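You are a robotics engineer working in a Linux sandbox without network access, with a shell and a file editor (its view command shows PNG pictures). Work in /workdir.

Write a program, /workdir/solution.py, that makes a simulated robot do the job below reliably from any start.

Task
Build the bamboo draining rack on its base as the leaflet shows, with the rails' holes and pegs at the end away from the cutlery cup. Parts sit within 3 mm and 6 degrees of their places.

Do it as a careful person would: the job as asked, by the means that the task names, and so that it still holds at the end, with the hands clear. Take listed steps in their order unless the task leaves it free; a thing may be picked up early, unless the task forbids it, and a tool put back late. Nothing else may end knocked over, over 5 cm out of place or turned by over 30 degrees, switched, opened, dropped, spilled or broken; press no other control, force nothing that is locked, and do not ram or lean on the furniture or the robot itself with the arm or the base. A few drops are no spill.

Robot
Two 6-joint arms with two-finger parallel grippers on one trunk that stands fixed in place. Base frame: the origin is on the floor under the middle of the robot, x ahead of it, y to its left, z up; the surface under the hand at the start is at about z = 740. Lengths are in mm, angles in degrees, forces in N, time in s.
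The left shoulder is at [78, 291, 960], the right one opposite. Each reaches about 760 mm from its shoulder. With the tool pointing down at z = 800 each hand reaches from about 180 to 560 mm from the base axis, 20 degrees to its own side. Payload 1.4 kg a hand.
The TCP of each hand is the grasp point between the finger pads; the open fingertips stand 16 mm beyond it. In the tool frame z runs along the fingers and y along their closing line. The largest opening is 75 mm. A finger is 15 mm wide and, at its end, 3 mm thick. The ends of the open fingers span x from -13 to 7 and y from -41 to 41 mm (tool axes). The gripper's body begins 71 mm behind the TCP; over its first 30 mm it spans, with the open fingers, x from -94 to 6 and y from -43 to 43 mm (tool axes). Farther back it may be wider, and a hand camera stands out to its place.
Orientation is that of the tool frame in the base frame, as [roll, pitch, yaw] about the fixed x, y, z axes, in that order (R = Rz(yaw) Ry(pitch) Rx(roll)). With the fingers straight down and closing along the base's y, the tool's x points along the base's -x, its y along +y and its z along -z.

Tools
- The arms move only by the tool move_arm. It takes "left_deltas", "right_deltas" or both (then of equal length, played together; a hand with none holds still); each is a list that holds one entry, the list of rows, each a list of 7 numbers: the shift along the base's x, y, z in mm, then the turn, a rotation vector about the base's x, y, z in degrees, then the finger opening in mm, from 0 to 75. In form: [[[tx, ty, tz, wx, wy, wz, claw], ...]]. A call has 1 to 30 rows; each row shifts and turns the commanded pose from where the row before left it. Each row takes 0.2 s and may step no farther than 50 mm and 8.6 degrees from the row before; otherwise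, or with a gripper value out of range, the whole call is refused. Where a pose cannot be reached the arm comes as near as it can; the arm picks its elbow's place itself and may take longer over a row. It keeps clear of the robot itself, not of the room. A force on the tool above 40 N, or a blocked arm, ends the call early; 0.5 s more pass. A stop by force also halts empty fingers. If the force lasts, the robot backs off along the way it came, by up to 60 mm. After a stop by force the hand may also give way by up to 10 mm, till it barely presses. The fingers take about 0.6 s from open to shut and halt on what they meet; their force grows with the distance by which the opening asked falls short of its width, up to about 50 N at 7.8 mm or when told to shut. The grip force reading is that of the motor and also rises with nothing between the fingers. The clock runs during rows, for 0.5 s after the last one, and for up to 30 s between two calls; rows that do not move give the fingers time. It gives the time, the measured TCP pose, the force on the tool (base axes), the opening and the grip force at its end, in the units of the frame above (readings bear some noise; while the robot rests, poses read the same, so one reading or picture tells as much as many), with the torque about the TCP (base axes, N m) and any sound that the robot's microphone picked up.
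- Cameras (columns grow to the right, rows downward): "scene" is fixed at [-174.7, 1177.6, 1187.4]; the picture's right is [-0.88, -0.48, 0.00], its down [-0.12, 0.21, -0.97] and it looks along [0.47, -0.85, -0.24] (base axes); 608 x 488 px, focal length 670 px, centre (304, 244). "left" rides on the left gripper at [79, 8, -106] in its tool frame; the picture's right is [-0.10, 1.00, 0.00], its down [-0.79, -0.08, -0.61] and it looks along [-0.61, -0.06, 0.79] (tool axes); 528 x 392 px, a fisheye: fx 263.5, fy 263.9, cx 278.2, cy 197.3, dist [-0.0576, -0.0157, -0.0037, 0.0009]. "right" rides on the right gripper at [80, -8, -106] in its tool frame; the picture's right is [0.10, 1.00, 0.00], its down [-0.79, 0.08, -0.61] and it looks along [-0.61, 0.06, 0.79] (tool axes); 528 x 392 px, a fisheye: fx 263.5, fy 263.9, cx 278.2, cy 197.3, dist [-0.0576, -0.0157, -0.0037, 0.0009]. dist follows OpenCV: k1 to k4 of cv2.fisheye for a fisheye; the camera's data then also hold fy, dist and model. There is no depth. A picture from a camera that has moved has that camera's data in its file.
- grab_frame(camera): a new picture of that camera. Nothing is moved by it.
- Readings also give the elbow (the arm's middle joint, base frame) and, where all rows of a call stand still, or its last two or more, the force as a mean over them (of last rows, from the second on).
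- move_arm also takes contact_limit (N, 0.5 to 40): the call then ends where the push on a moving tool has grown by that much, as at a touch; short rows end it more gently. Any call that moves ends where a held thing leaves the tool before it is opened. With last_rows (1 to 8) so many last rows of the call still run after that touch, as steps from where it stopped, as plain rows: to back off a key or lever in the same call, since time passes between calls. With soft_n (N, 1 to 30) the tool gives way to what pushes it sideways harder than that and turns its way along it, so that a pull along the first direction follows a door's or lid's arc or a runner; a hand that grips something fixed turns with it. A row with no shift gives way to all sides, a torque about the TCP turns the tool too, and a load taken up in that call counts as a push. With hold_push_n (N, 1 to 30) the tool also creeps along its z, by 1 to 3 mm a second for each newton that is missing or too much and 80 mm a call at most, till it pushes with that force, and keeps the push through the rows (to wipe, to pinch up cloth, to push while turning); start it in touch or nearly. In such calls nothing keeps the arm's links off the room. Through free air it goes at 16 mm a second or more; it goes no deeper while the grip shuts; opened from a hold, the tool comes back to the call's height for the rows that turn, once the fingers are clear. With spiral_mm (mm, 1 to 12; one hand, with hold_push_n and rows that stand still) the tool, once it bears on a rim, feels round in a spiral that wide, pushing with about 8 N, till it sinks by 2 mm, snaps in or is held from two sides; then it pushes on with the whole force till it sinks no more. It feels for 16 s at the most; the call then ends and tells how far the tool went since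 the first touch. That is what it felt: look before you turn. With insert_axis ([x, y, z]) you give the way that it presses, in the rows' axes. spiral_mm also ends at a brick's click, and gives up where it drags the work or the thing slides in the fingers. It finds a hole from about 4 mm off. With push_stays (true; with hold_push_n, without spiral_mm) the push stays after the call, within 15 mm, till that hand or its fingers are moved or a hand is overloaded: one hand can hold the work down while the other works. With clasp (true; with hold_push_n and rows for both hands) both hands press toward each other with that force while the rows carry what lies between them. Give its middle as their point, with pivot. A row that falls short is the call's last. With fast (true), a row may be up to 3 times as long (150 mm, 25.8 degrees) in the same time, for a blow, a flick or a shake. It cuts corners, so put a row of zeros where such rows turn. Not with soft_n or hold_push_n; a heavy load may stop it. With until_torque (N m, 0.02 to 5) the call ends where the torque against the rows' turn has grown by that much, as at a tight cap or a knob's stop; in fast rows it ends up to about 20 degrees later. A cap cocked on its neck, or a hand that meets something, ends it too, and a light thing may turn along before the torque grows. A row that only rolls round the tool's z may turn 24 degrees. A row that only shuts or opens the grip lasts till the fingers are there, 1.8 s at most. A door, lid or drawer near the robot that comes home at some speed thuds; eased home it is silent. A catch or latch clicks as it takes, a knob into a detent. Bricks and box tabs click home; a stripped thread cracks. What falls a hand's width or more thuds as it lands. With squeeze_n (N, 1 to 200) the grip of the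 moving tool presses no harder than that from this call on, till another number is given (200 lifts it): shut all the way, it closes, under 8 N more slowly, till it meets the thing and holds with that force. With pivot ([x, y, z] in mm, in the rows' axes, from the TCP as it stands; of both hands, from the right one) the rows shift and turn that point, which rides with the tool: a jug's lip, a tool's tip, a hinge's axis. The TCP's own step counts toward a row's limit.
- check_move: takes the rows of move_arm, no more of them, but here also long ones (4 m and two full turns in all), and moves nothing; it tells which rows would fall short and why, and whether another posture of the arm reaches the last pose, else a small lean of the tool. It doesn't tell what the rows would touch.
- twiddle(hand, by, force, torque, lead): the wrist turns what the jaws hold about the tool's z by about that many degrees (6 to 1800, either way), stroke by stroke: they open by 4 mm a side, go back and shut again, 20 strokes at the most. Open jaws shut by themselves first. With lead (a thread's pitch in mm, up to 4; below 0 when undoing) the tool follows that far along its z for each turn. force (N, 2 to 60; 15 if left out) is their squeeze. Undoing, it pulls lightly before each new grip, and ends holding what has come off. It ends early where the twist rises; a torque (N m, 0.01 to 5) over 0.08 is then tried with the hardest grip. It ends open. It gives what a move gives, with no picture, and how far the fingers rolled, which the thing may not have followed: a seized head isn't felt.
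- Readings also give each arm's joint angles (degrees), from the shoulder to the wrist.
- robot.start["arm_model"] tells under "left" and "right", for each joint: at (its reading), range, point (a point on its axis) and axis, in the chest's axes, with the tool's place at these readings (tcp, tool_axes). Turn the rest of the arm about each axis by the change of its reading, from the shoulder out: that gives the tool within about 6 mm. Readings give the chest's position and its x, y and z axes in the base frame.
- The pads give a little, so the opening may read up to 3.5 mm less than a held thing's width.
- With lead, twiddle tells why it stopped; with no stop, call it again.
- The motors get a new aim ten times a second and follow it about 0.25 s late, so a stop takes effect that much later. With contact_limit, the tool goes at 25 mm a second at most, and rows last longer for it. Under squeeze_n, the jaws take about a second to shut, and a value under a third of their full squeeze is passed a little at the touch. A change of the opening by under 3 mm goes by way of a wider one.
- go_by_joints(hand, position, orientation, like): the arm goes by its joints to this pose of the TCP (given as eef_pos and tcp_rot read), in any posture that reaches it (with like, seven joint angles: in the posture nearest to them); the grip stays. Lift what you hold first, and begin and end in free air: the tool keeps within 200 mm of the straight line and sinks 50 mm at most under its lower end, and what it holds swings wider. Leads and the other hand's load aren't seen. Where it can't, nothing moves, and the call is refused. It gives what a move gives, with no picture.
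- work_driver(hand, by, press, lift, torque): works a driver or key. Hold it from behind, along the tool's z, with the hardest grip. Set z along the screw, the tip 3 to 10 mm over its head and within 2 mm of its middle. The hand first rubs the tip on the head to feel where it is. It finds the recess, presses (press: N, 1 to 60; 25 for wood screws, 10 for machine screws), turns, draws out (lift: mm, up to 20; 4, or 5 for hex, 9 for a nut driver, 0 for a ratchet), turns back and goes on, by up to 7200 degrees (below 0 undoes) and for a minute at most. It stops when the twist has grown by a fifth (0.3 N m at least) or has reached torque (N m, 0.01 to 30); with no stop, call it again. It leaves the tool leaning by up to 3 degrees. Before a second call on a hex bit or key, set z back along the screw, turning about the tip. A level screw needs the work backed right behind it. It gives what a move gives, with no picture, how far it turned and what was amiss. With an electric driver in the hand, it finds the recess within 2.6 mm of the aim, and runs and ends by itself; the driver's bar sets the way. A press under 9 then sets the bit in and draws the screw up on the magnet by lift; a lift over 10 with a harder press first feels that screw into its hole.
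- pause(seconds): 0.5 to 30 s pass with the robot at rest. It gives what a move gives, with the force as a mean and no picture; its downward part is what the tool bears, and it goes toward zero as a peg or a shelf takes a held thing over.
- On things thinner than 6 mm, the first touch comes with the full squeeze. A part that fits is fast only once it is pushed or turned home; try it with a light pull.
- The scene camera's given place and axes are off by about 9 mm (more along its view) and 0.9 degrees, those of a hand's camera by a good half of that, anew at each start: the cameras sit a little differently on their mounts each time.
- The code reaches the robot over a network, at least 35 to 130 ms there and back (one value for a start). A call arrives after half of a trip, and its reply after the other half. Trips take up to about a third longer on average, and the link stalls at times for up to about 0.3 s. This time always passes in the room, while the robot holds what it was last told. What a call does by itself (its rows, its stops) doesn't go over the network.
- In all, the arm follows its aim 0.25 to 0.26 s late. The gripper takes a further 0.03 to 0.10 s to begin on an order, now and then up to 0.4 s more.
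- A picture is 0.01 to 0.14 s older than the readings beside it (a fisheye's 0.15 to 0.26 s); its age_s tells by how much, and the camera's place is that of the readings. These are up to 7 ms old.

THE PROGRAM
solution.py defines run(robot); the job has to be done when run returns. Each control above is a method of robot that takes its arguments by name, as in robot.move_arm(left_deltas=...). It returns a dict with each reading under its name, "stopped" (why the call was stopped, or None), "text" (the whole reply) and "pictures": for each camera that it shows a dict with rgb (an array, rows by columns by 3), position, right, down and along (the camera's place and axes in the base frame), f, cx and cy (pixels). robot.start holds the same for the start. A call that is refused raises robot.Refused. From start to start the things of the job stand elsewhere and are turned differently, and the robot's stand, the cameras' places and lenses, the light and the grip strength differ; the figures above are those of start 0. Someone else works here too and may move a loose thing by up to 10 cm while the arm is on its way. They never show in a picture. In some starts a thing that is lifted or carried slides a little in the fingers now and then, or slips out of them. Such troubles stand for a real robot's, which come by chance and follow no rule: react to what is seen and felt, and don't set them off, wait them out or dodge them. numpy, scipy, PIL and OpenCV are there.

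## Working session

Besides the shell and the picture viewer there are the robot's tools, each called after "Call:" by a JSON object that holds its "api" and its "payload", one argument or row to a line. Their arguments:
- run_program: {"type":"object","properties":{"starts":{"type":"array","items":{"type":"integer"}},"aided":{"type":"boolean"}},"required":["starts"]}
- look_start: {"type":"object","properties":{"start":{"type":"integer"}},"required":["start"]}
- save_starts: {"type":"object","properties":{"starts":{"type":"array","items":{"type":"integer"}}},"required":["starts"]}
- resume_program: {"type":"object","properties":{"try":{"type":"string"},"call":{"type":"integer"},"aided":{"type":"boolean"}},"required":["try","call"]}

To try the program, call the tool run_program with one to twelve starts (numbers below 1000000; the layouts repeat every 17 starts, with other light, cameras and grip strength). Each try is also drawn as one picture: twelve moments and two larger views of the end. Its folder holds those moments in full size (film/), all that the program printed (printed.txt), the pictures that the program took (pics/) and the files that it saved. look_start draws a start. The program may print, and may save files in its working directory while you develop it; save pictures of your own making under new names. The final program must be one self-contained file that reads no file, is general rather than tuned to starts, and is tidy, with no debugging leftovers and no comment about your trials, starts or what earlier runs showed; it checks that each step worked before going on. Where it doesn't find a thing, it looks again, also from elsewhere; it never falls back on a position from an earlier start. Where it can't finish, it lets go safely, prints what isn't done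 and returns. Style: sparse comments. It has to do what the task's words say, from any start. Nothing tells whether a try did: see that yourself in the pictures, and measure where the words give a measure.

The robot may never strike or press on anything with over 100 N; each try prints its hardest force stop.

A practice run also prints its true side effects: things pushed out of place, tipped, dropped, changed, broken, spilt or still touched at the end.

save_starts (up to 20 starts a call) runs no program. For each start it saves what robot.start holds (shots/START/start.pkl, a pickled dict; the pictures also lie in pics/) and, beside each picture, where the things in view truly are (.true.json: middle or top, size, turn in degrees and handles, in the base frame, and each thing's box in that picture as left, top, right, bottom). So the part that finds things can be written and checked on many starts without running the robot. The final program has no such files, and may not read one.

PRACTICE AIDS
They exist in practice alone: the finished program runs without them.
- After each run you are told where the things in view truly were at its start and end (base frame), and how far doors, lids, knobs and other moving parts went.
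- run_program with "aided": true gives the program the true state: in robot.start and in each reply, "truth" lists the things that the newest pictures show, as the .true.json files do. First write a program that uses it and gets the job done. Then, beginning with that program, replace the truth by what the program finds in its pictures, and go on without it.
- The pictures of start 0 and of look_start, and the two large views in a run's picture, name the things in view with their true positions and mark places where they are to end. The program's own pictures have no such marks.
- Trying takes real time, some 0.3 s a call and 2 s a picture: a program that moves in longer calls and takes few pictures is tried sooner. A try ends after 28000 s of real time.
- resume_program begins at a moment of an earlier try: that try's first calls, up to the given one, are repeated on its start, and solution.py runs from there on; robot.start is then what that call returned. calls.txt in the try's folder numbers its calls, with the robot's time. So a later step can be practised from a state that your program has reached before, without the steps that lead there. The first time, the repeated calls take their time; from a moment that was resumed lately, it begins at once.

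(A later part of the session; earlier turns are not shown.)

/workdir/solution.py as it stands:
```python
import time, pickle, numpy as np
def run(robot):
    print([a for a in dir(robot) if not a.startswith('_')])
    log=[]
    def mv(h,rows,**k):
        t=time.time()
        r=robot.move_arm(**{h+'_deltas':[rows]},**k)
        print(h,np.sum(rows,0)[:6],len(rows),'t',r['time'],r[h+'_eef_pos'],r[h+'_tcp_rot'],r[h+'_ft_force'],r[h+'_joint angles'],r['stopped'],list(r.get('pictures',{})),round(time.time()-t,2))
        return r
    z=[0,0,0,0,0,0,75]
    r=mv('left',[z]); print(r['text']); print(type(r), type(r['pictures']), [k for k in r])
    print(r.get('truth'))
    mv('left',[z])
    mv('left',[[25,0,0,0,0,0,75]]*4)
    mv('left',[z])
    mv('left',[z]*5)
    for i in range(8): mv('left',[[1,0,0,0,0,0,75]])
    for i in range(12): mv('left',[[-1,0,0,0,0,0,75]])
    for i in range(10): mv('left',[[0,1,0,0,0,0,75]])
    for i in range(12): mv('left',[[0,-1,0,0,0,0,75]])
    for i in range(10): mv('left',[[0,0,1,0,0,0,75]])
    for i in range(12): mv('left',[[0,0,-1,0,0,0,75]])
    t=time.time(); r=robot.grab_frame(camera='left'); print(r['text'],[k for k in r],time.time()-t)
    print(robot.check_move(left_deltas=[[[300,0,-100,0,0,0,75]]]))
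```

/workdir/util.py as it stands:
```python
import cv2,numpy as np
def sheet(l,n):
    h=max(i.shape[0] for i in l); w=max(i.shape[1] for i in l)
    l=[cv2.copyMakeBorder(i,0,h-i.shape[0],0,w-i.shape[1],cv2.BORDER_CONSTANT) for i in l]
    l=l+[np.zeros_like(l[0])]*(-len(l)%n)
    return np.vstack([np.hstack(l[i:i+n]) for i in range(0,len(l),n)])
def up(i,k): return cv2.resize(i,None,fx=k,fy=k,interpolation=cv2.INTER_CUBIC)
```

```bash
cd /workdir; cat > fitkin.py <<'E'
import pickle,numpy as np
from scipy.spatial.transform import Rotation as Ro
from scipy.optimize import least_squares
def R(a,d): return Ro.from_euler(a,d,degrees=True).as_matrix()
D=[]
for s in range(17):
    d=pickle.load(open(f'shots/{s}/start.pkl','rb'))
    for h in ('left','right'):
        m=d['arm_model'][h]
        D.append((h,np.array(m['at']),np.array(m['tcp']),np.array(m['tool_axes']).T,np.array(m['point']),np.array(m['axis'])))
        p=d['pictures'][h]; Rt=R('xyz',d[h+'_tcp_rot']); Rt=np.array(m['tool_axes']).T
        if s<3: print(h,Rt.T@(p['position']-d[h+'_eef_pos']),(Rt.T@np.c_[p['right'],p['down'],p['along']]).T.round(4).tolist(),p['cx'],p['cy'],p['dist'], np.array(d[h+'_eef_pos'])-m['tcp'])
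def fk(h,q,P):
    s=1 if h=='left' else -1
    q1,q2,_,q3,q4,q5,q6=q
    A=R('z',-s*q1); p=np.array([60,300*s,0.])+A@[20,0,0]
    A=A@R('y',q2); p=p+A@[0,0,264]; e=p
    A=A@R('y',q3); p=p+A@[-60,0,245]; w=p
    A=A@R('y',q4); p=p+A@[P[0],P[1]*s,P[2]]
    A=A@R('x',-s*(q5-90)); A=A@R('z',-s*q6)
    p=p+A@[P[3],P[4]*s,P[5]]
    return p,A,e,w
def res(P):
    return np.concatenate([fk(h,q,P)[0]-t for h,q,t,*_ in D]+[[0.01*(P[2]-73.5)]])
r=least_squares(res,[0,0,70,44,0,170]); print(r.x,np.abs(r.fun).max())
for h,q,t,A,pt,ax in D[:6]:
    p,B,e,w=fk(h,q,r.x)
    print(h,Ro.from_matrix(A.T@B).as_rotvec(degrees=True).round(2),(e-pt[3]).round(1),(w-pt[4]).round(1), np.dot(pt[5]-pt[4],np.cross(ax[4],ax[5])))
E
python3 fitkin.py
```

```text
left [  79.512      8.65862 -106.88407] [[-0.098, 0.9952, -0.0009], [-0.7868, -0.0779, -0.6122], [-0.6094, -0.0593, 0.7907]] 278.2 197.3 [-0.0576 -0.0157 -0.0037  0.0009] [2.000e-01 0.000e+00 9.599e+02]
right [  78.84014   -8.05846 -106.49878] [[0.097, 0.9952, -0.0005], [-0.7869, 0.0763, -0.6124], [-0.6095, 0.0598, 0.7906]] 278.2 197.3 [-0.0576 -0.0157 -0.0037  0.0009] [-1.000e-01  1.000e-01  9.599e+02]
left [  78.98112    7.9134  -106.87026] [[-0.0967, 0.9953, 0.0004], [-0.7876, -0.0763, -0.6114], [-0.6085, -0.0594, 0.7913]] 278.2 197.3 [-0.0576 -0.0157 -0.0037  0.0009] [2.0e-01 1.0e-01 9.6e+02]
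right [  79.6315    -8.79518 -106.55168] [[0.0989, 0.9952, -0.0001], [-0.7871, 0.0781, -0.6117], [-0.6089, 0.0605, 0.7911]] 278.2 197.3 [-0.0576 -0.0157 -0.0037  0.0009] [0.0e+00 1.0e-01 9.6e+02]
left [  80.53012    8.04445 -106.44336] [[-0.0964, 0.9954, 0.0022], [-0.7868, -0.075, -0.6128], [-0.6097, -0.0609, 0.7904]] 278.2 197.3 [-0.0576 -0.0157 -0.0037  0.0009] [ 0.000e+00 -1.000e-01  9.601e+02]
right [  79.59895   -6.97884 -106.13145] [[0.0985, 0.995, 0.0022], [-0.7866, 0.0792, -0.6124], [-0.6096, 0.0585, 0.7906]] 278.2 197.3 [-0.0576 -0.0157 -0.0037  0.0009] [1.000e-01 0.000e+00 9.602e+02]
[-3.01222820e-02 -7.95412432e-03  7.40369747e+01  4.40244178e+01
 -3.38861271e-04  1.66259639e+02] 0.07103030047160797
left [0.   0.   0.01] [-0.  0.  0.] [-0.  0.  0.] 74.01140666399998
right [ 0. -0. -0.] [ 0. -0.  0.] [-0.1  0.  -0. ] -73.99897733699999
left [ 0.   -0.01 -0.  ] [ 0.1 -0.   0. ] [0.1 0.  0. ] 74.00693980799998
right [ 0.   -0.    0.01] [-0.1 -0.   0. ] [-0.1 -0.1 -0. ] -73.973395905
left [-0.  0. -0.] [0. 0. 0.] [-0.  0.  0.] 73.947998212
right [ 0.  0. -0.] [ 0.  -0.1 -0. ] [-0.  0. -0.] -73.97538700300001
```

```bash
cd /workdir; mkdir -p src; cat > src/kin.py <<'E'
import numpy as np
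import cv2
from scipy import ndimage
from scipy.optimize import least_squares
from scipy.spatial.transform import Rotation

HANDS = ("left", "right")
SIDE = {"left": 1.0, "right": -1.0}
Q_MIN = np.array([-148.0, -88.0, 15.0, -88.0, 2.0, -118.0])
Q_MAX = np.array([173.0, 118.0, 175.0, 88.0, 178.0, 118.0])


# ---------------------------------------------------------------- poses and kinematics

def rx(a):
    c, s = np.cos(np.radians(a)), np.sin(np.radians(a))
    return np.array([[1, 0, 0], [0, c, -s], [0, s, c]])


def ry(a):
    c, s = np.cos(np.radians(a)), np.sin(np.radians(a))
    return np.array([[c, 0, s], [0, 1, 0], [-s, 0, c]])


def rz(a):
    c, s = np.cos(np.radians(a)), np.sin(np.radians(a))
    return np.array([[c, -s, 0], [s, c, 0], [0, 0, 1]])


def pose(p=(0, 0, 0), R=None):
    T = np.eye(4)
    T[:3, 3] = p
    if R is not None:
        T[:3, :3] = R
    return T


def inv(T):
    return pose(-T[:3, :3].T @ T[:3, 3], T[:3, :3].T)


def apply(T, P):
    return np.asarray(P, float) @ T[:3, :3].T + T[:3, 3]


def unit(v):
    v = np.asarray(v, float)
    return v / np.maximum(np.linalg.norm(v, axis=-1, keepdims=True), 1e-12)


def rotvec(R):
    return Rotation.from_matrix(R[:3, :3]).as_rotvec(degrees=True)


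def rotmat(w):
    return cv2.Rodrigues(np.radians(np.asarray(w, float)))[0]


def shifted(T, d):
    return pose(T[:3, 3] + d, T[:3, :3])


def raised(T, dz):
    return shifted(T, np.array([0, 0, dz]))


def wrap(a):
    return (a + 180.0) % 360.0 - 180.0


def chain(hand, q):
    """Tool pose, and a point and the axis of each joint."""
    s = SIDE[hand]
    p1 = np.array([60.0, 300.0 * s, 960.0])
    A = rz(-s * q[0])
    pitch = A[:, 1]
    p2 = p1 + 20.0 * A[:, 0]
    A = A @ ry(q[1])
    p3 = p2 + 264.0 * A[:, 2]
    A = A @ ry(q[2])
    p4 = p3 + A @ (-60.0, 0.0, 245.0)
    A = A @ ry(q[3])
    p5 = p4 + 74.0 * A[:, 2]
    side = -s * A[:, 0]
    A = A @ rx(-s * (q[4] - 90.0)) @ rz(-s * q[5])
    T = pose(p5 + A @ (44.0, 0.0, 166.3), A)
    return T, np.array([p1, p2, p3, p4, p5, p5]), np.array([(0, 0, -s), pitch, pitch, pitch, side, -s * A[:, 2]])


def fk(hand, q):
    return chain(hand, q)[0]


def ik(hand, T):
    """Joint angles for a tool pose, whatever their limits; None if it is too far."""
    s = SIDE[hand]
    w = T[:3, 3] - T[:3, :3] @ (44.0, 0.0, 166.3) - (60.0, 300.0 * s, 960.0)
    turn = np.degrees(np.arctan2(w[1], w[0]))
    B = rz(-turn) @ T[:3, :3]
    phi = np.arctan2(B[0, 2], B[2, 2]) % (2 * np.pi)
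    q5 = 90.0 + s * np.degrees(np.arcsin(np.clip(B[1, 2], -1, 1)))
    q6 = -s * np.degrees(np.arctan2(B[1, 0], B[1, 1]))
    r = np.hypot(w[0], w[1]) - 20.0 - 74.0 * np.sin(phi)
    z = w[2] - 74.0 * np.cos(phi)
    upper, fore = 264.0, np.hypot(60.0, 245.0)
    c = (r * r + z * z - upper ** 2 - fore ** 2) / (2 * upper * fore)
    if abs(c) > 1:
        return None
    bend = np.arccos(c)
    q2 = np.degrees(np.arctan2(r, z) - np.arctan2(fore * np.sin(bend), upper + fore * c))
    q3 = np.degrees(bend + np.arctan2(60.0, 245.0))
    return np.array([-s * turn, q2, q3, np.degrees(phi) - q2 - q3, q5, q6])


def slack(q):
    """Degrees left to the nearest joint limit."""
    return -99.0 if q is None else float(min((q - Q_MIN).min(), (Q_MAX - q).min()))


def tool(p, yaw=0.0, tilt=0.0, roll=0.0):
    """Fingers down, camera looking along yaw; tilt swings the fingers away from the camera."""
    return pose(p, rz(yaw) @ rx(roll) @ ry(180.0 - tilt))
E
cat > src/explore1.py <<'E'
import pickle, time
def run(robot):
    st=robot.start; log=[]
    cmd={h:pose(st[h+'_eef_pos'],Rotation.from_euler('xyz',st[h+'_tcp_rot'],degrees=True).as_matrix()) for h in HANDS}
    th={}
    for t in st['truth']: th.setdefault(t['name'],[]).append(t)
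    b=np.array(th['rack base'][0]['centre']); b[2]=0
    def go(h,T,w=75,cams=None):
        q1=ik(h,T)
        if slack(q1)<1: print('skip',h,T[:3,3],q1); return
        q0=ik(h,cmd[h])
        n=int(max(np.abs(q1-q0).max()/5,np.linalg.norm(T[:3,3]-cmd[h][:3,3])/30,np.linalg.norm(rotvec(T@inv(cmd[h])))/6))+2
        rows=[]
        for i in range(1,n+1):
            U=fk(h,q0+(q1-q0)*i/n)
            rows.append([*map(float,U[:3,3]-cmd[h][:3,3]),*map(float,rotvec(U@inv(cmd[h]))),w]); cmd[h]=U
        rows+=[[0]*6+[w]]*2
        for i in range(0,len(rows),30): r=robot.move_arm(**{h+'_deltas':[rows[i:i+30]]})
        if r['stopped']: print(r['stopped'])
        for c in cams or [h]:
            g=robot.grab_frame(camera=c)
            log.append(dict(hand=c,r={k:v for k,v in r.items() if k not in('pictures','truth')},cmd=dict(cmd),pic=dict(g['pictures'][c]),truth=g['truth']))
    go('right',tool((250,-420,930),0))
    for h,s in (('left',1),('right',-1)):
        go(h,tool((300,300*s,930),0),75)
        for w in (40,12,0): go(h,tool((300,300*s,930),0),w)
        for d,yaw,tilt,roll in [((-100,100,930),0,0,0),((-60,60,900),-30,0,0),((-60,130,840),0,-15,0),((-20,130,810),0,0,0),((0,130,820),-90,0,0),((0,130,860),-90,-25,0),
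                           ((0,60,830),-90,0,0),((-30,70,830),0,0,0),((0,40,870),-40,30,0),((0,-60,870),-45,45,0),((-60,100,870),45,0,0),((-60,60,870),0,0,-25),((-60,100,870),0,0,20),((-130,130,900),0,-20,0),((-100,100,930),0,0,0)]:
            go(h,tool(b+(d[0],d[1]*s,d[2]),yaw*s,tilt,roll*s))
        if h=='left':
            for d,yaw,tilt,roll in [((-60,210,850),0,-15,0),((-60,210,815),0,0,0),((-20,285,830),-90,20,0),((-140,285,820),-90,25,0),((-100,250,900),-40,0,0)]:
                go(h,tool(b+d,yaw,tilt,roll))
            go(h,tool(b+(100,100,930),-10,60))
            go(h,tool(b+(130,-40,880),-30,45))
            go(h,tool((250,420,930),0))
        else:
            for d,yaw,tilt,roll in [((-60,-325,900),0,-15,0),((-90,-325,885),0,-30,0),((-110,-290,885),80,-25,0),((-35,-325,890),-70,0,0),((-35,-325,890),80,10,0),((45,-255,880),0,0,0),((-100,-400,900),60,0,0),((-100,-420,830),80,20,0),((-100,-400,900),60,0,0)]:
                go(h,tool(b+d,yaw,tilt,roll))
    pickle.dump(log,open('log.pkl','wb'))
E
cat src/kin.py src/explore1.py > solution.py; python3 -c "
exec(open('src/kin.py').read())
for h in HANDS:
  q=np.array([20,30,70,50,70,40.]); print(ik(h,fk(h,q)))
"
```

```text
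[20. 30. 70. 50. 70. 40.]
[20. 30. 70. 50. 70. 40.]
```

Call:
{"api": "run_program", "payload": {
  "starts": [2,15],
  "aided": true
}}

```text
start 2: the program ran to its end; ended at 158 s after 103 calls; force stops 0; side effects: none; picture: runs/003_start2/film.png
truly, at the start (base frame, mm): bamboo end piece middle [371.0, -395.0, 762.0], turned -12.0 degrees; drilled bamboo rail middle [454.0, 225.0, 768.0], turned 0.0 degrees; brown peg middle [519.0, -190.0, 794.0], turned 90.0 degrees; brown peg middle [574.0, -190.0, 794.0], turned 90.0 degrees; brown peg middle [519.0, -240.0, 794.0], turned 90.0 degrees; bamboo end piece middle [277.0, -239.0, 762.0], turned -96.0 degrees; drilled bamboo rail middle [454.0, 300.0, 768.0], turned 0.0 degrees; brown peg middle [574.0, -240.0, 794.0], turned 90.0 degrees; brown peg middle [519.0, -290.0, 794.0], turned 90.0 degrees; brown peg middle [574.0, -290.0, 794.0], turned 90.0 degrees; cutlery cup middle [364.0, -310.0, 794.0], turned -90.0 degrees; cup divider middle [439.0, -310.0, 804.0], turned -90.0 degrees; white parts board middle [454.0, 15.0, 755.0], turned -90.0 degrees; rack base middle [474.0, 15.0, 760.0], turned -90.0 degrees
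truly, at the end (base frame, mm): bamboo end piece middle [371.0, -395.0, 762.0], turned -12.0 degrees; drilled bamboo rail middle [454.0, 225.0, 768.0], turned 0.0 degrees; brown peg middle [519.0, -190.0, 794.0], turned 90.0 degrees; brown peg middle [574.0, -190.0, 794.0], turned 90.0 degrees; brown peg middle [519.0, -240.0, 794.0], turned 90.0 degrees; bamboo end piece middle [277.0, -239.0, 762.0], turned -96.0 degrees; drilled bamboo rail middle [454.0, 300.0, 768.0], turned 0.0 degrees; brown peg middle [574.0, -240.0, 794.0], turned 90.0 degrees; brown peg middle [519.0, -290.0, 794.0], turned 90.0 degrees; brown peg middle [574.0, -290.0, 794.0], turned 90.0 degrees; cutlery cup middle [364.0, -310.0, 794.0], turned -90.0 degrees; cup divider middle [439.0, -310.0, 804.0], turned -90.0 degrees; white parts board middle [454.0, 15.0, 755.0], turned -90.0 degrees; rack base middle [474.0, 15.0, 760.0], turned -90.0 degrees
skip left [474. 145. 860.] [ 32.63877281  64.20024002  42.06248089  87.85431352 110.84748542
 -54.751452  ]
skip right [ 474. -115.  860.] None
skip right [414. -85. 870.] [ 34.33739023  58.31051745  45.43307102  87.85819061 106.40447728
  36.01531242]
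skip right [ 384. -310.  885.] [-1.28659159 54.12454748 59.59004431 96.27915305 90.64325525 -1.11426782]
skip right [ 519. -240.  880.] [ 6.80234519 64.83495716 27.94656638 87.21847646 90.          6.80234519]

start 15: the program ran to its end; ended at 166 s after 109 calls; force stops 0; side effects: none; picture: runs/003_start15/film.png
truly, at the start (base frame, mm): bamboo end piece middle [526.0, -334.0, 762.0], turned -11.0 degrees; drilled bamboo rail middle [404.0, 275.0, 768.0], turned 0.0 degrees; brown peg middle [469.0, -140.0, 794.0], turned 90.0 degrees; brown peg middle [524.0, -140.0, 794.0], turned 90.0 degrees; brown peg middle [469.0, -190.0, 794.0], turned 90.0 degrees; bamboo end piece middle [302.0, -151.0, 774.0], turned 180.0 degrees; drilled bamboo rail middle [404.0, 350.0, 768.0], turned 0.0 degrees; brown peg middle [524.0, -190.0, 794.0], turned 90.0 degrees; brown peg middle [469.0, -240.0, 794.0], turned 90.0 degrees; brown peg middle [524.0, -240.0, 794.0], turned 90.0 degrees; cutlery cup middle [314.0, -260.0, 794.0], turned -90.0 degrees; cup divider middle [389.0, -260.0, 804.0], turned -90.0 degrees; white parts board middle [404.0, 65.0, 755.0], turned -90.0 degrees; rack base middle [424.0, 65.0, 760.0], turned -90.0 degrees
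truly, at the end (base frame, mm): bamboo end piece middle [526.0, -334.0, 762.0], turned -11.0 degrees; drilled bamboo rail middle [404.0, 275.0, 768.0], turned 0.0 degrees; brown peg middle [469.0, -140.0, 794.0], turned 90.0 degrees; brown peg middle [524.0, -140.0, 794.0], turned 90.0 degrees; brown peg middle [469.0, -190.0, 794.0], turned 90.0 degrees; bamboo end piece middle [302.0, -151.0, 774.0], turned 180.0 degrees; drilled bamboo rail middle [404.0, 350.0, 768.0], turned 0.0 degrees; brown peg middle [524.0, -190.0, 794.0], turned 90.0 degrees; brown peg middle [469.0, -240.0, 794.0], turned 90.0 degrees; brown peg middle [524.0, -240.0, 794.0], turned 90.0 degrees; cutlery cup middle [314.0, -260.0, 794.0], turned -90.0 degrees; cup divider middle [389.0, -260.0, 804.0], turned -90.0 degrees; white parts board middle [404.0, 65.0, 755.0], turned -90.0 degrees; red napkin middle [612.0, 580.0, 755.0], its own corners [[661.0, 619.0, 741.0], [715.0, 566.0, 741.0], [564.0, 481.0, 746.0], [530.0, 682.0, 741.0]], 35% lying open; rack base middle [424.0, 65.0, 760.0], turned -90.0 degrees
skip right [424. -65. 860.] [ 43.47811525  73.9887884   22.99452606 100.80582463 107.85851588
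 -43.70476891]
skip right [364. -35. 870.] [ 42.7668689   56.31961259  49.32553597  88.23686971 104.54170996
  44.54659195]
```

```bash
cd /workdir; ls -la --time-style=full-iso runs/*/
```

```text
runs/002_start2/:
total 1276
drwxr-xr-x 4 agent agent    4096 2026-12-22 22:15:45.597557168 +0000 .
drwxr-xr-x 5 agent agent    4096 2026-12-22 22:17:22.977561823 +0000 ..
-rw-r--r-- 1 agent agent    1334 1970-01-01 00:00:00.000000000 +0000 calls.txt
drwxr-xr-x 2 agent agent    4096 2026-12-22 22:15:45.581557167 +0000 film
-rw-r--r-- 1 agent agent 1262345 1970-01-01 00:00:00.000000000 +0000 film.png
drwxr-xr-x 2 agent agent    4096 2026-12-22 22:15:38.715497031 +0000 pics
-rw-r--r-- 1 agent agent   15946 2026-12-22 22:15:38.972053013 +0000 printed.txt
-rw-r--r-- 1 agent agent    1159 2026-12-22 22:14:50.114745520 +0000 solution.py

runs/003_start15/:
total 34228
drwxr-xr-x 4 agent agent     4096 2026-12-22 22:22:19.269575988 +0000 .
drwxr-xr-x 5 agent agent     4096 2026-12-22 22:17:22.977561823 +0000 ..
-rw-r--r-- 1 agent agent     2209 1970-01-01 00:00:00.000000000 +0000 calls.txt
drwxr-xr-x 2 agent agent     4096 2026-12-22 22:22:19.253575987 +0000 film
-rw-r--r-- 1 agent agent  1215823 1970-01-01 00:00:00.000000000 +0000 film.png
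-rw-r--r-- 1 agent agent 33799327 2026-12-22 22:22:03.161575218 +0000 log.pkl
drwxr-xr-x 2 agent agent     4096 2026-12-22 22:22:03.131931155 +0000 pics
-rw-r--r-- 1 agent agent      218 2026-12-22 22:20:55.389571978 +0000 printed.txt
-rw-r--r-- 1 agent agent     5991 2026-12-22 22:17:22.984992524 +0000 solution.py

runs/003_start2/:
total 32532
drwxr-xr-x 4 agent agent     4096 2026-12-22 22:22:08.861575490 +0000 .
drwxr-xr-x 5 agent agent     4096 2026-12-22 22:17:22.977561823 +0000 ..
-rw-r--r-- 1 agent agent     2081 1970-01-01 00:00:00.000000000 +0000 calls.txt
drwxr-xr-x 2 agent agent     4096 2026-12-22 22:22:08.849575490 +0000 film
-rw-r--r-- 1 agent agent  1364579 1970-01-01 00:00:00.000000000 +0000 film.png
-rw-r--r-- 1 agent agent 31911303 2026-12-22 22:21:51.645574667 +0000 log.pkl
drwxr-xr-x 2 agent agent     4096 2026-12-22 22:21:51.608790534 +0000 pics
-rw-r--r-- 1 agent agent      463 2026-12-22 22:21:37.213573977 +0000 printed.txt
-rw-r--r-- 1 agent agent     5991 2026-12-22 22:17:22.230725770 +0000 solution.py
```

```bash
cd /workdir; df -h . | tail -1; python3 -c "
from util import *
import pickle
L=pickle.load(open('runs/003_start2/log.pkl','rb'))
ims=[]
for i,e in enumerate(L):
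    im=cv2.resize(e['pic']['rgb'][...,::-1],None,fx=.5,fy=.5,interpolation=cv2.INTER_AREA).copy(); cv2.putText(im,str(i),(3,18),0,.6,(0,255,255),2); ims.append(im)
cv2.imwrite('v/a.png',sheet(ims,7))
"
```

```text
/dev/vda        252G  1.5G   80G   2% /
```

View /workdir/v/a.png

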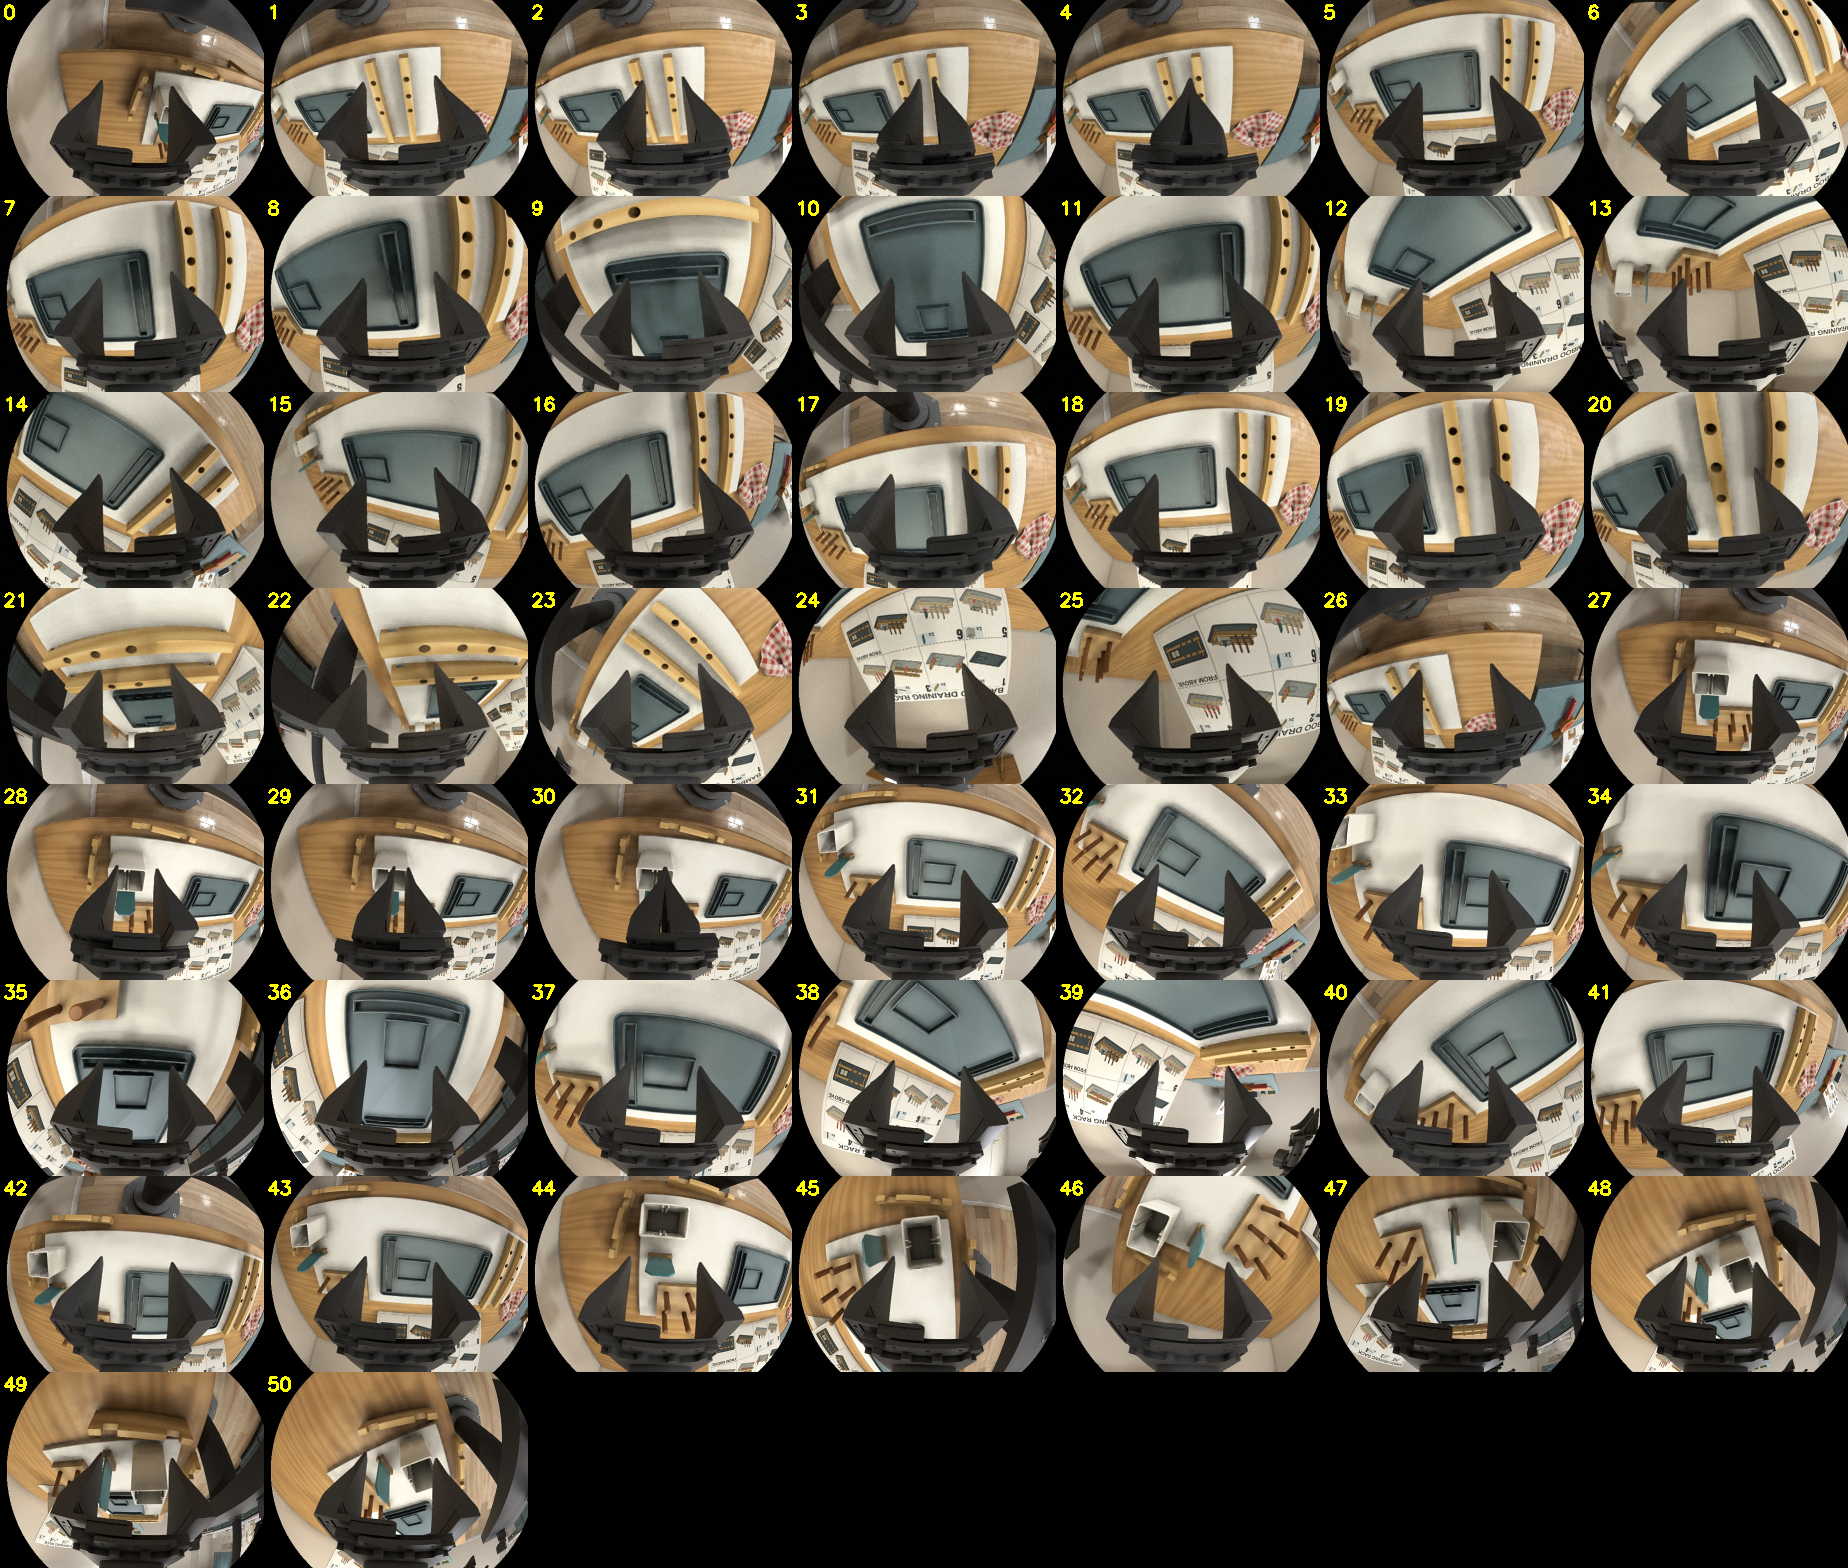

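```bash
cd /workdir; python3 -c "
from util import *
import pickle
L=pickle.load(open('runs/003_start2/log.pkl','rb'))
g=lambda i:L[i]['pic']['rgb'][...,::-1]
cv2.imwrite('v/a.png',sheet([up(g(24)[0:220,90:430][::-1,::-1],2.6),up(g(25)[0:220,190:530][::-1,::-1],2.6),up(g(36)[0:220,100:440],2.6),up(g(45)[20:240,0:340],2.6)],2))
"
```

```text
(no output)
```

View /workdir/v/a.png

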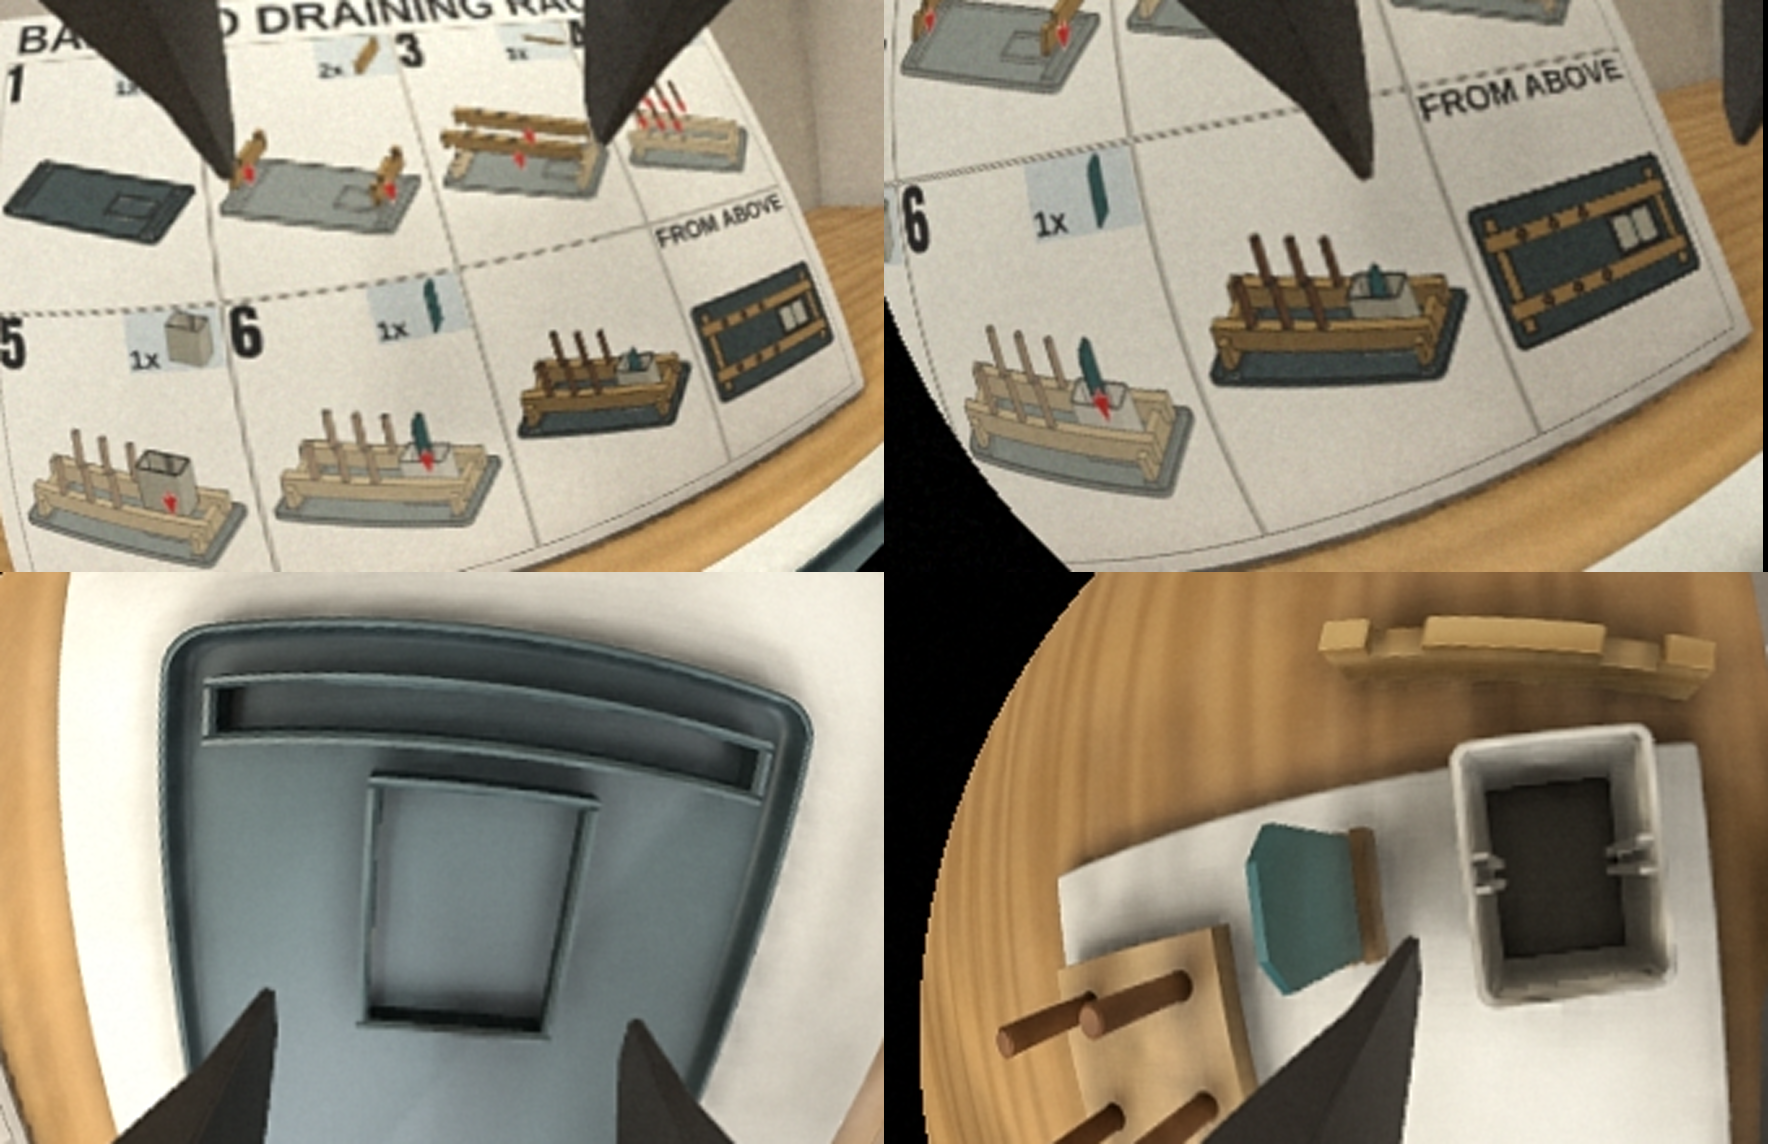

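```bash
cd /workdir; cat > dev1.py <<'E'
exec(open('src/kin.py').read())
import pickle
from util import *
class Lens:
    def __init__(s,p):
        s.f=np.array([p['f'],p.get('fy',p['f'])]); s.c=np.array([p['cx'],p['cy']]); s.k=np.array(p['dist']) if p.get('model')=='fisheye' else None
    def project(s,X):
        if s.k is None: return X[...,:2]/np.maximum(X[...,2:],1e-3)*s.f+s.c
        r=np.hypot(X[...,0],X[...,1])+1e-9; t=np.arctan2(r,X[...,2]); t2=t*t; k=s.k
        d=t*(1+t2*(k[0]+t2*(k[1]+t2*(k[2]+t2*k[3]))))
        return X[...,:2]*(d/r)[...,None]*s.f+s.c
    def rays(s,u):
        m=(np.asarray(u,float)-s.c)/s.f
        if s.k is None: return unit(np.concatenate([m,np.ones_like(m[...,:1])],-1))
        d=np.linalg.norm(m,axis=-1)+1e-9; t=d.copy(); k=s.k
        for _ in range(25):
            t2=t*t; t=np.minimum(d/(1+t2*(k[0]+t2*(k[1]+t2*(k[2]+t2*k[3])))),1.5)
        return np.concatenate([m*(np.sin(t)/d)[...,None],np.cos(t)[...,None]],-1)
def campose(p): 
    R=np.c_[p['right'],p['down'],p['along']]; u,_,v=np.linalg.svd(R); return pose(p['position'],u@v)
def loop(pts,step=6,closed=True):
    pts=np.array(pts,float); P=[];D=[]
    for a,b in zip(pts,np.roll(pts,-1,0)) if closed else zip(pts,pts[1:]):
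        n=max(1,int(round(np.linalg.norm(b-a)/step)))
        for i in range(n): P.append(a+(b-a)*(i+.5)/n); D.append(unit(b-a))
    return np.array(P),np.array(D)
def rect(x0,x1,y0,y1,z): return [(x0,y0,z),(x1,y0,z),(x1,y1,z),(x0,y1,z)]
def boxwire(c,s,yaw,step=3):
    T=pose(c,rz(yaw)); a,b,h=np.array(s)/2
    P=[loop(rect(-a,a,-b,b,z),step)[0] for z in(-h,h)]+[loop([(x,y,-h),(x,y,h)],step,False)[0] for x in(-a,a) for y in(-b,b)]
    return apply(T,np.vstack(P))
def draw(pic,C,P,k=1,col=(0,0,255),im=None):
    if im is None: im=up(pic['rgb'][...,::-1],k).copy()
    X=apply(inv(C),P); X=X[X[:,2]>5]
    for u in (Lens(pic).project(X)+.5)*k-.5:
        x,y=int(round(u[0])),int(round(u[1]))
        if 0<=x<im.shape[1] and 0<=y<im.shape[0]: im[y,x]=col
    return im
E
python3 -c "
exec(open('dev1.py').read())
ims=[]
for run,idx in (('003_start2',(5,11,31)),('003_start15',(5,34,42))):
  L=pickle.load(open(f'runs/{run}/log.pkl','rb'))
  for i in idx:
    e=L[i]; P=[]
    for t in e['truth']:
        c=list(t['centre']);s=list(t['size'])
        if 'leaf' in t['name'] or 'napk' in t['name']: continue
        if 'board' in t['name']: c[2]=746;s[2]=12
        P.append(boxwire(c,s,t['yaw'],2))
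    ims.append(draw(e['pic'],campose(e['pic']),np.vstack(P)))
cv2.imwrite('v/a.png',sheet(ims,3))
"
```

```text
Traceback (most recent call last):
  File "<string>", line 9, in <module>
    c=list(t['centre']);s=list(t['size'])
                               ~^^^^^^^^
KeyError: 'size'
```

View /workdir/v/a.png

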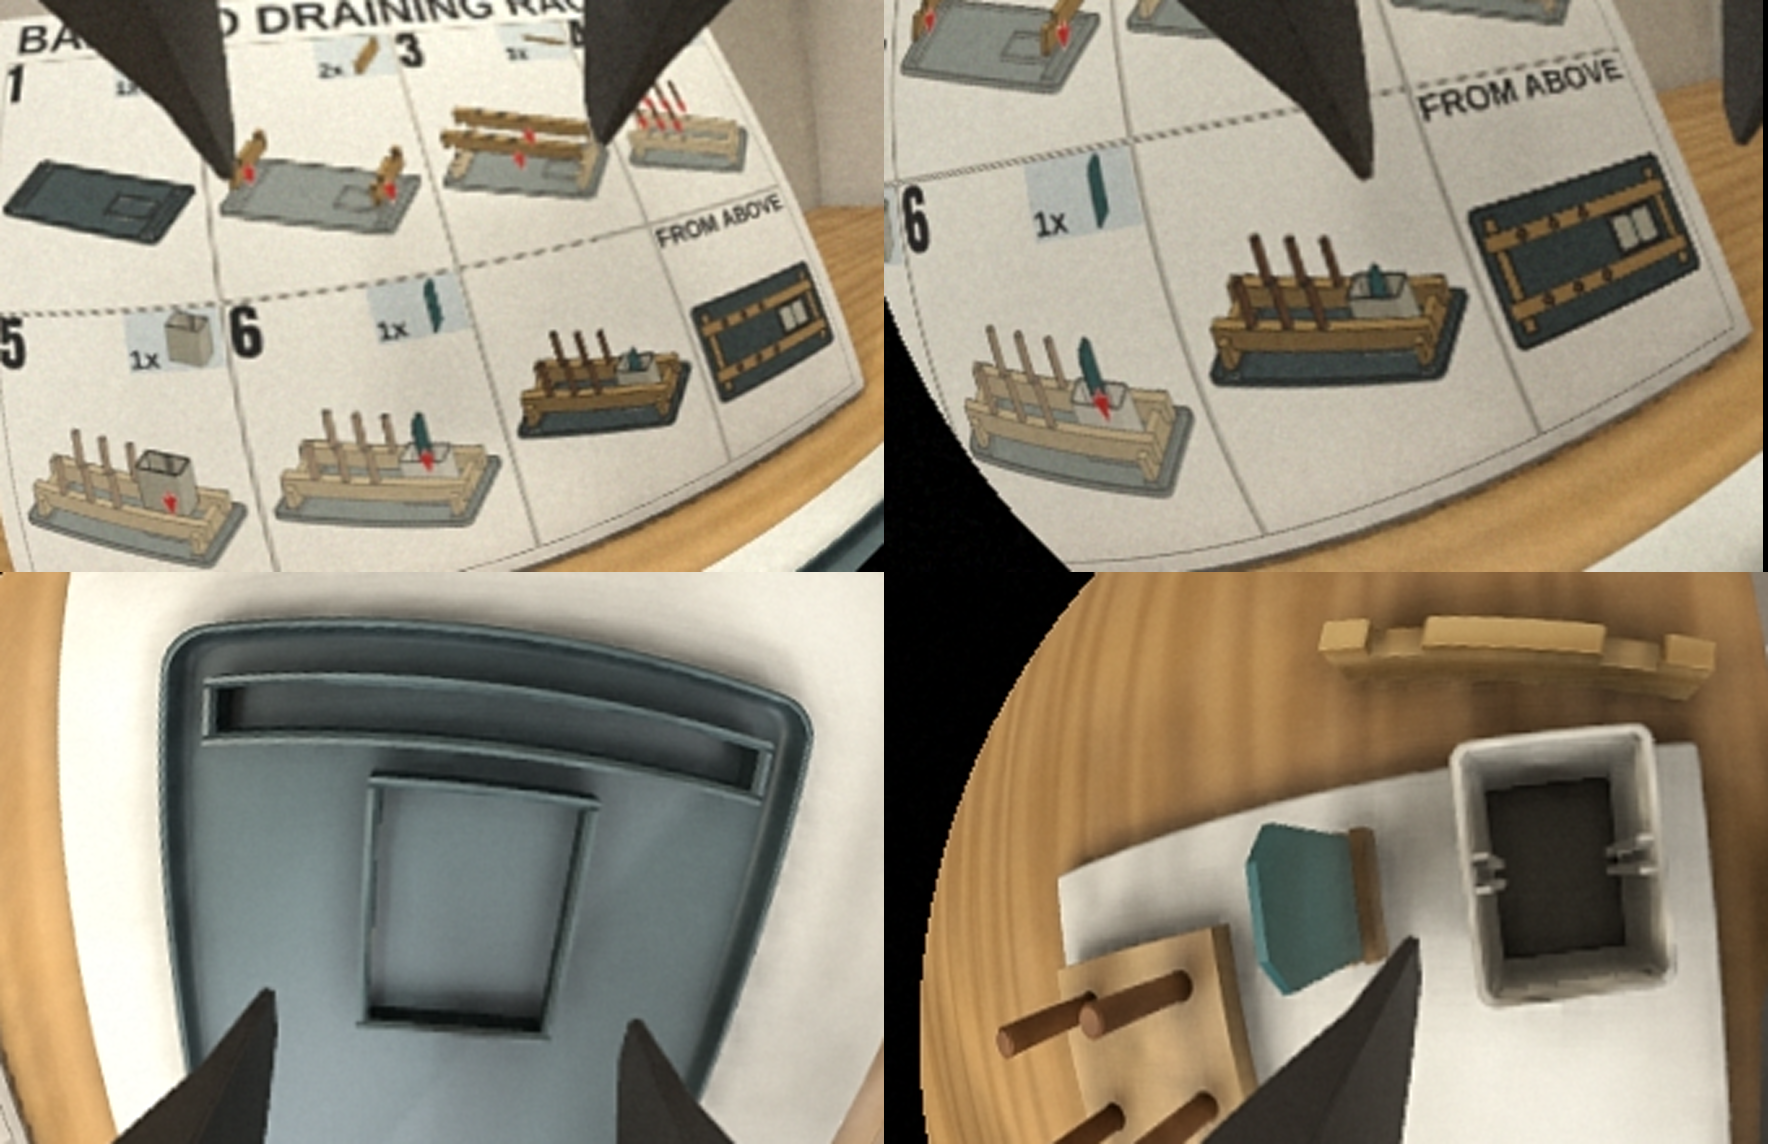

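```bash
cd /workdir; rm v/a.png; python3 -c "
exec(open('dev1.py').read())
ims=[];seen=set()
for run,idx in (('003_start2',(5,11,31)),('003_start15',(5,34,42))):
  L=pickle.load(open(f'runs/{run}/log.pkl','rb'))
  for e in L:
    for t in e['truth']:
      if (run,t['name']) not in seen and not any(k in t['name'] for k in ('bamboo','peg','cup','rack','board')): print(t); seen.add((run,t['name']))
  for i in idx:
    e=L[i]; P=[]
    for t in e['truth']:
        if 'leaf' in t['name'] or 'size' not in t: continue
        c=list(t['centre']);s=list(t['size'])
        if 'board' in t['name']: c[2]=746;s[2]=12
        P.append(boxwire(c,s,t['yaw'],2))
    ims.append(draw(e['pic'],campose(e['pic']),np.vstack(P)))
cv2.imwrite('v/a.png',sheet(ims,3))
"
```

```text
{'name': 'red napkin', 'centre': [662.0, 530.0, 755.0], 'corners': [[527.0, 514.0, 749.0], [594.0, 394.0, 750.0], [769.0, 532.0, 753.0], [580.0, 632.0, 741.0]], 'top_z': 792.0, 'own_corners': [[711.0, 568.0, 741.0], [765.0, 516.0, 741.0], [614.0, 431.0, 746.0], [580.0, 632.0, 741.0]], 'lies_open': 0.35}
{'name': 'red napkin', 'centre': [612.0, 580.0, 755.0], 'corners': [[477.0, 564.0, 749.0], [544.0, 444.0, 750.0], [719.0, 582.0, 753.0], [530.0, 682.0, 741.0]], 'top_z': 792.0, 'own_corners': [[661.0, 619.0, 741.0], [715.0, 566.0, 741.0], [564.0, 481.0, 746.0], [530.0, 682.0, 741.0]], 'lies_open': 0.35}
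```

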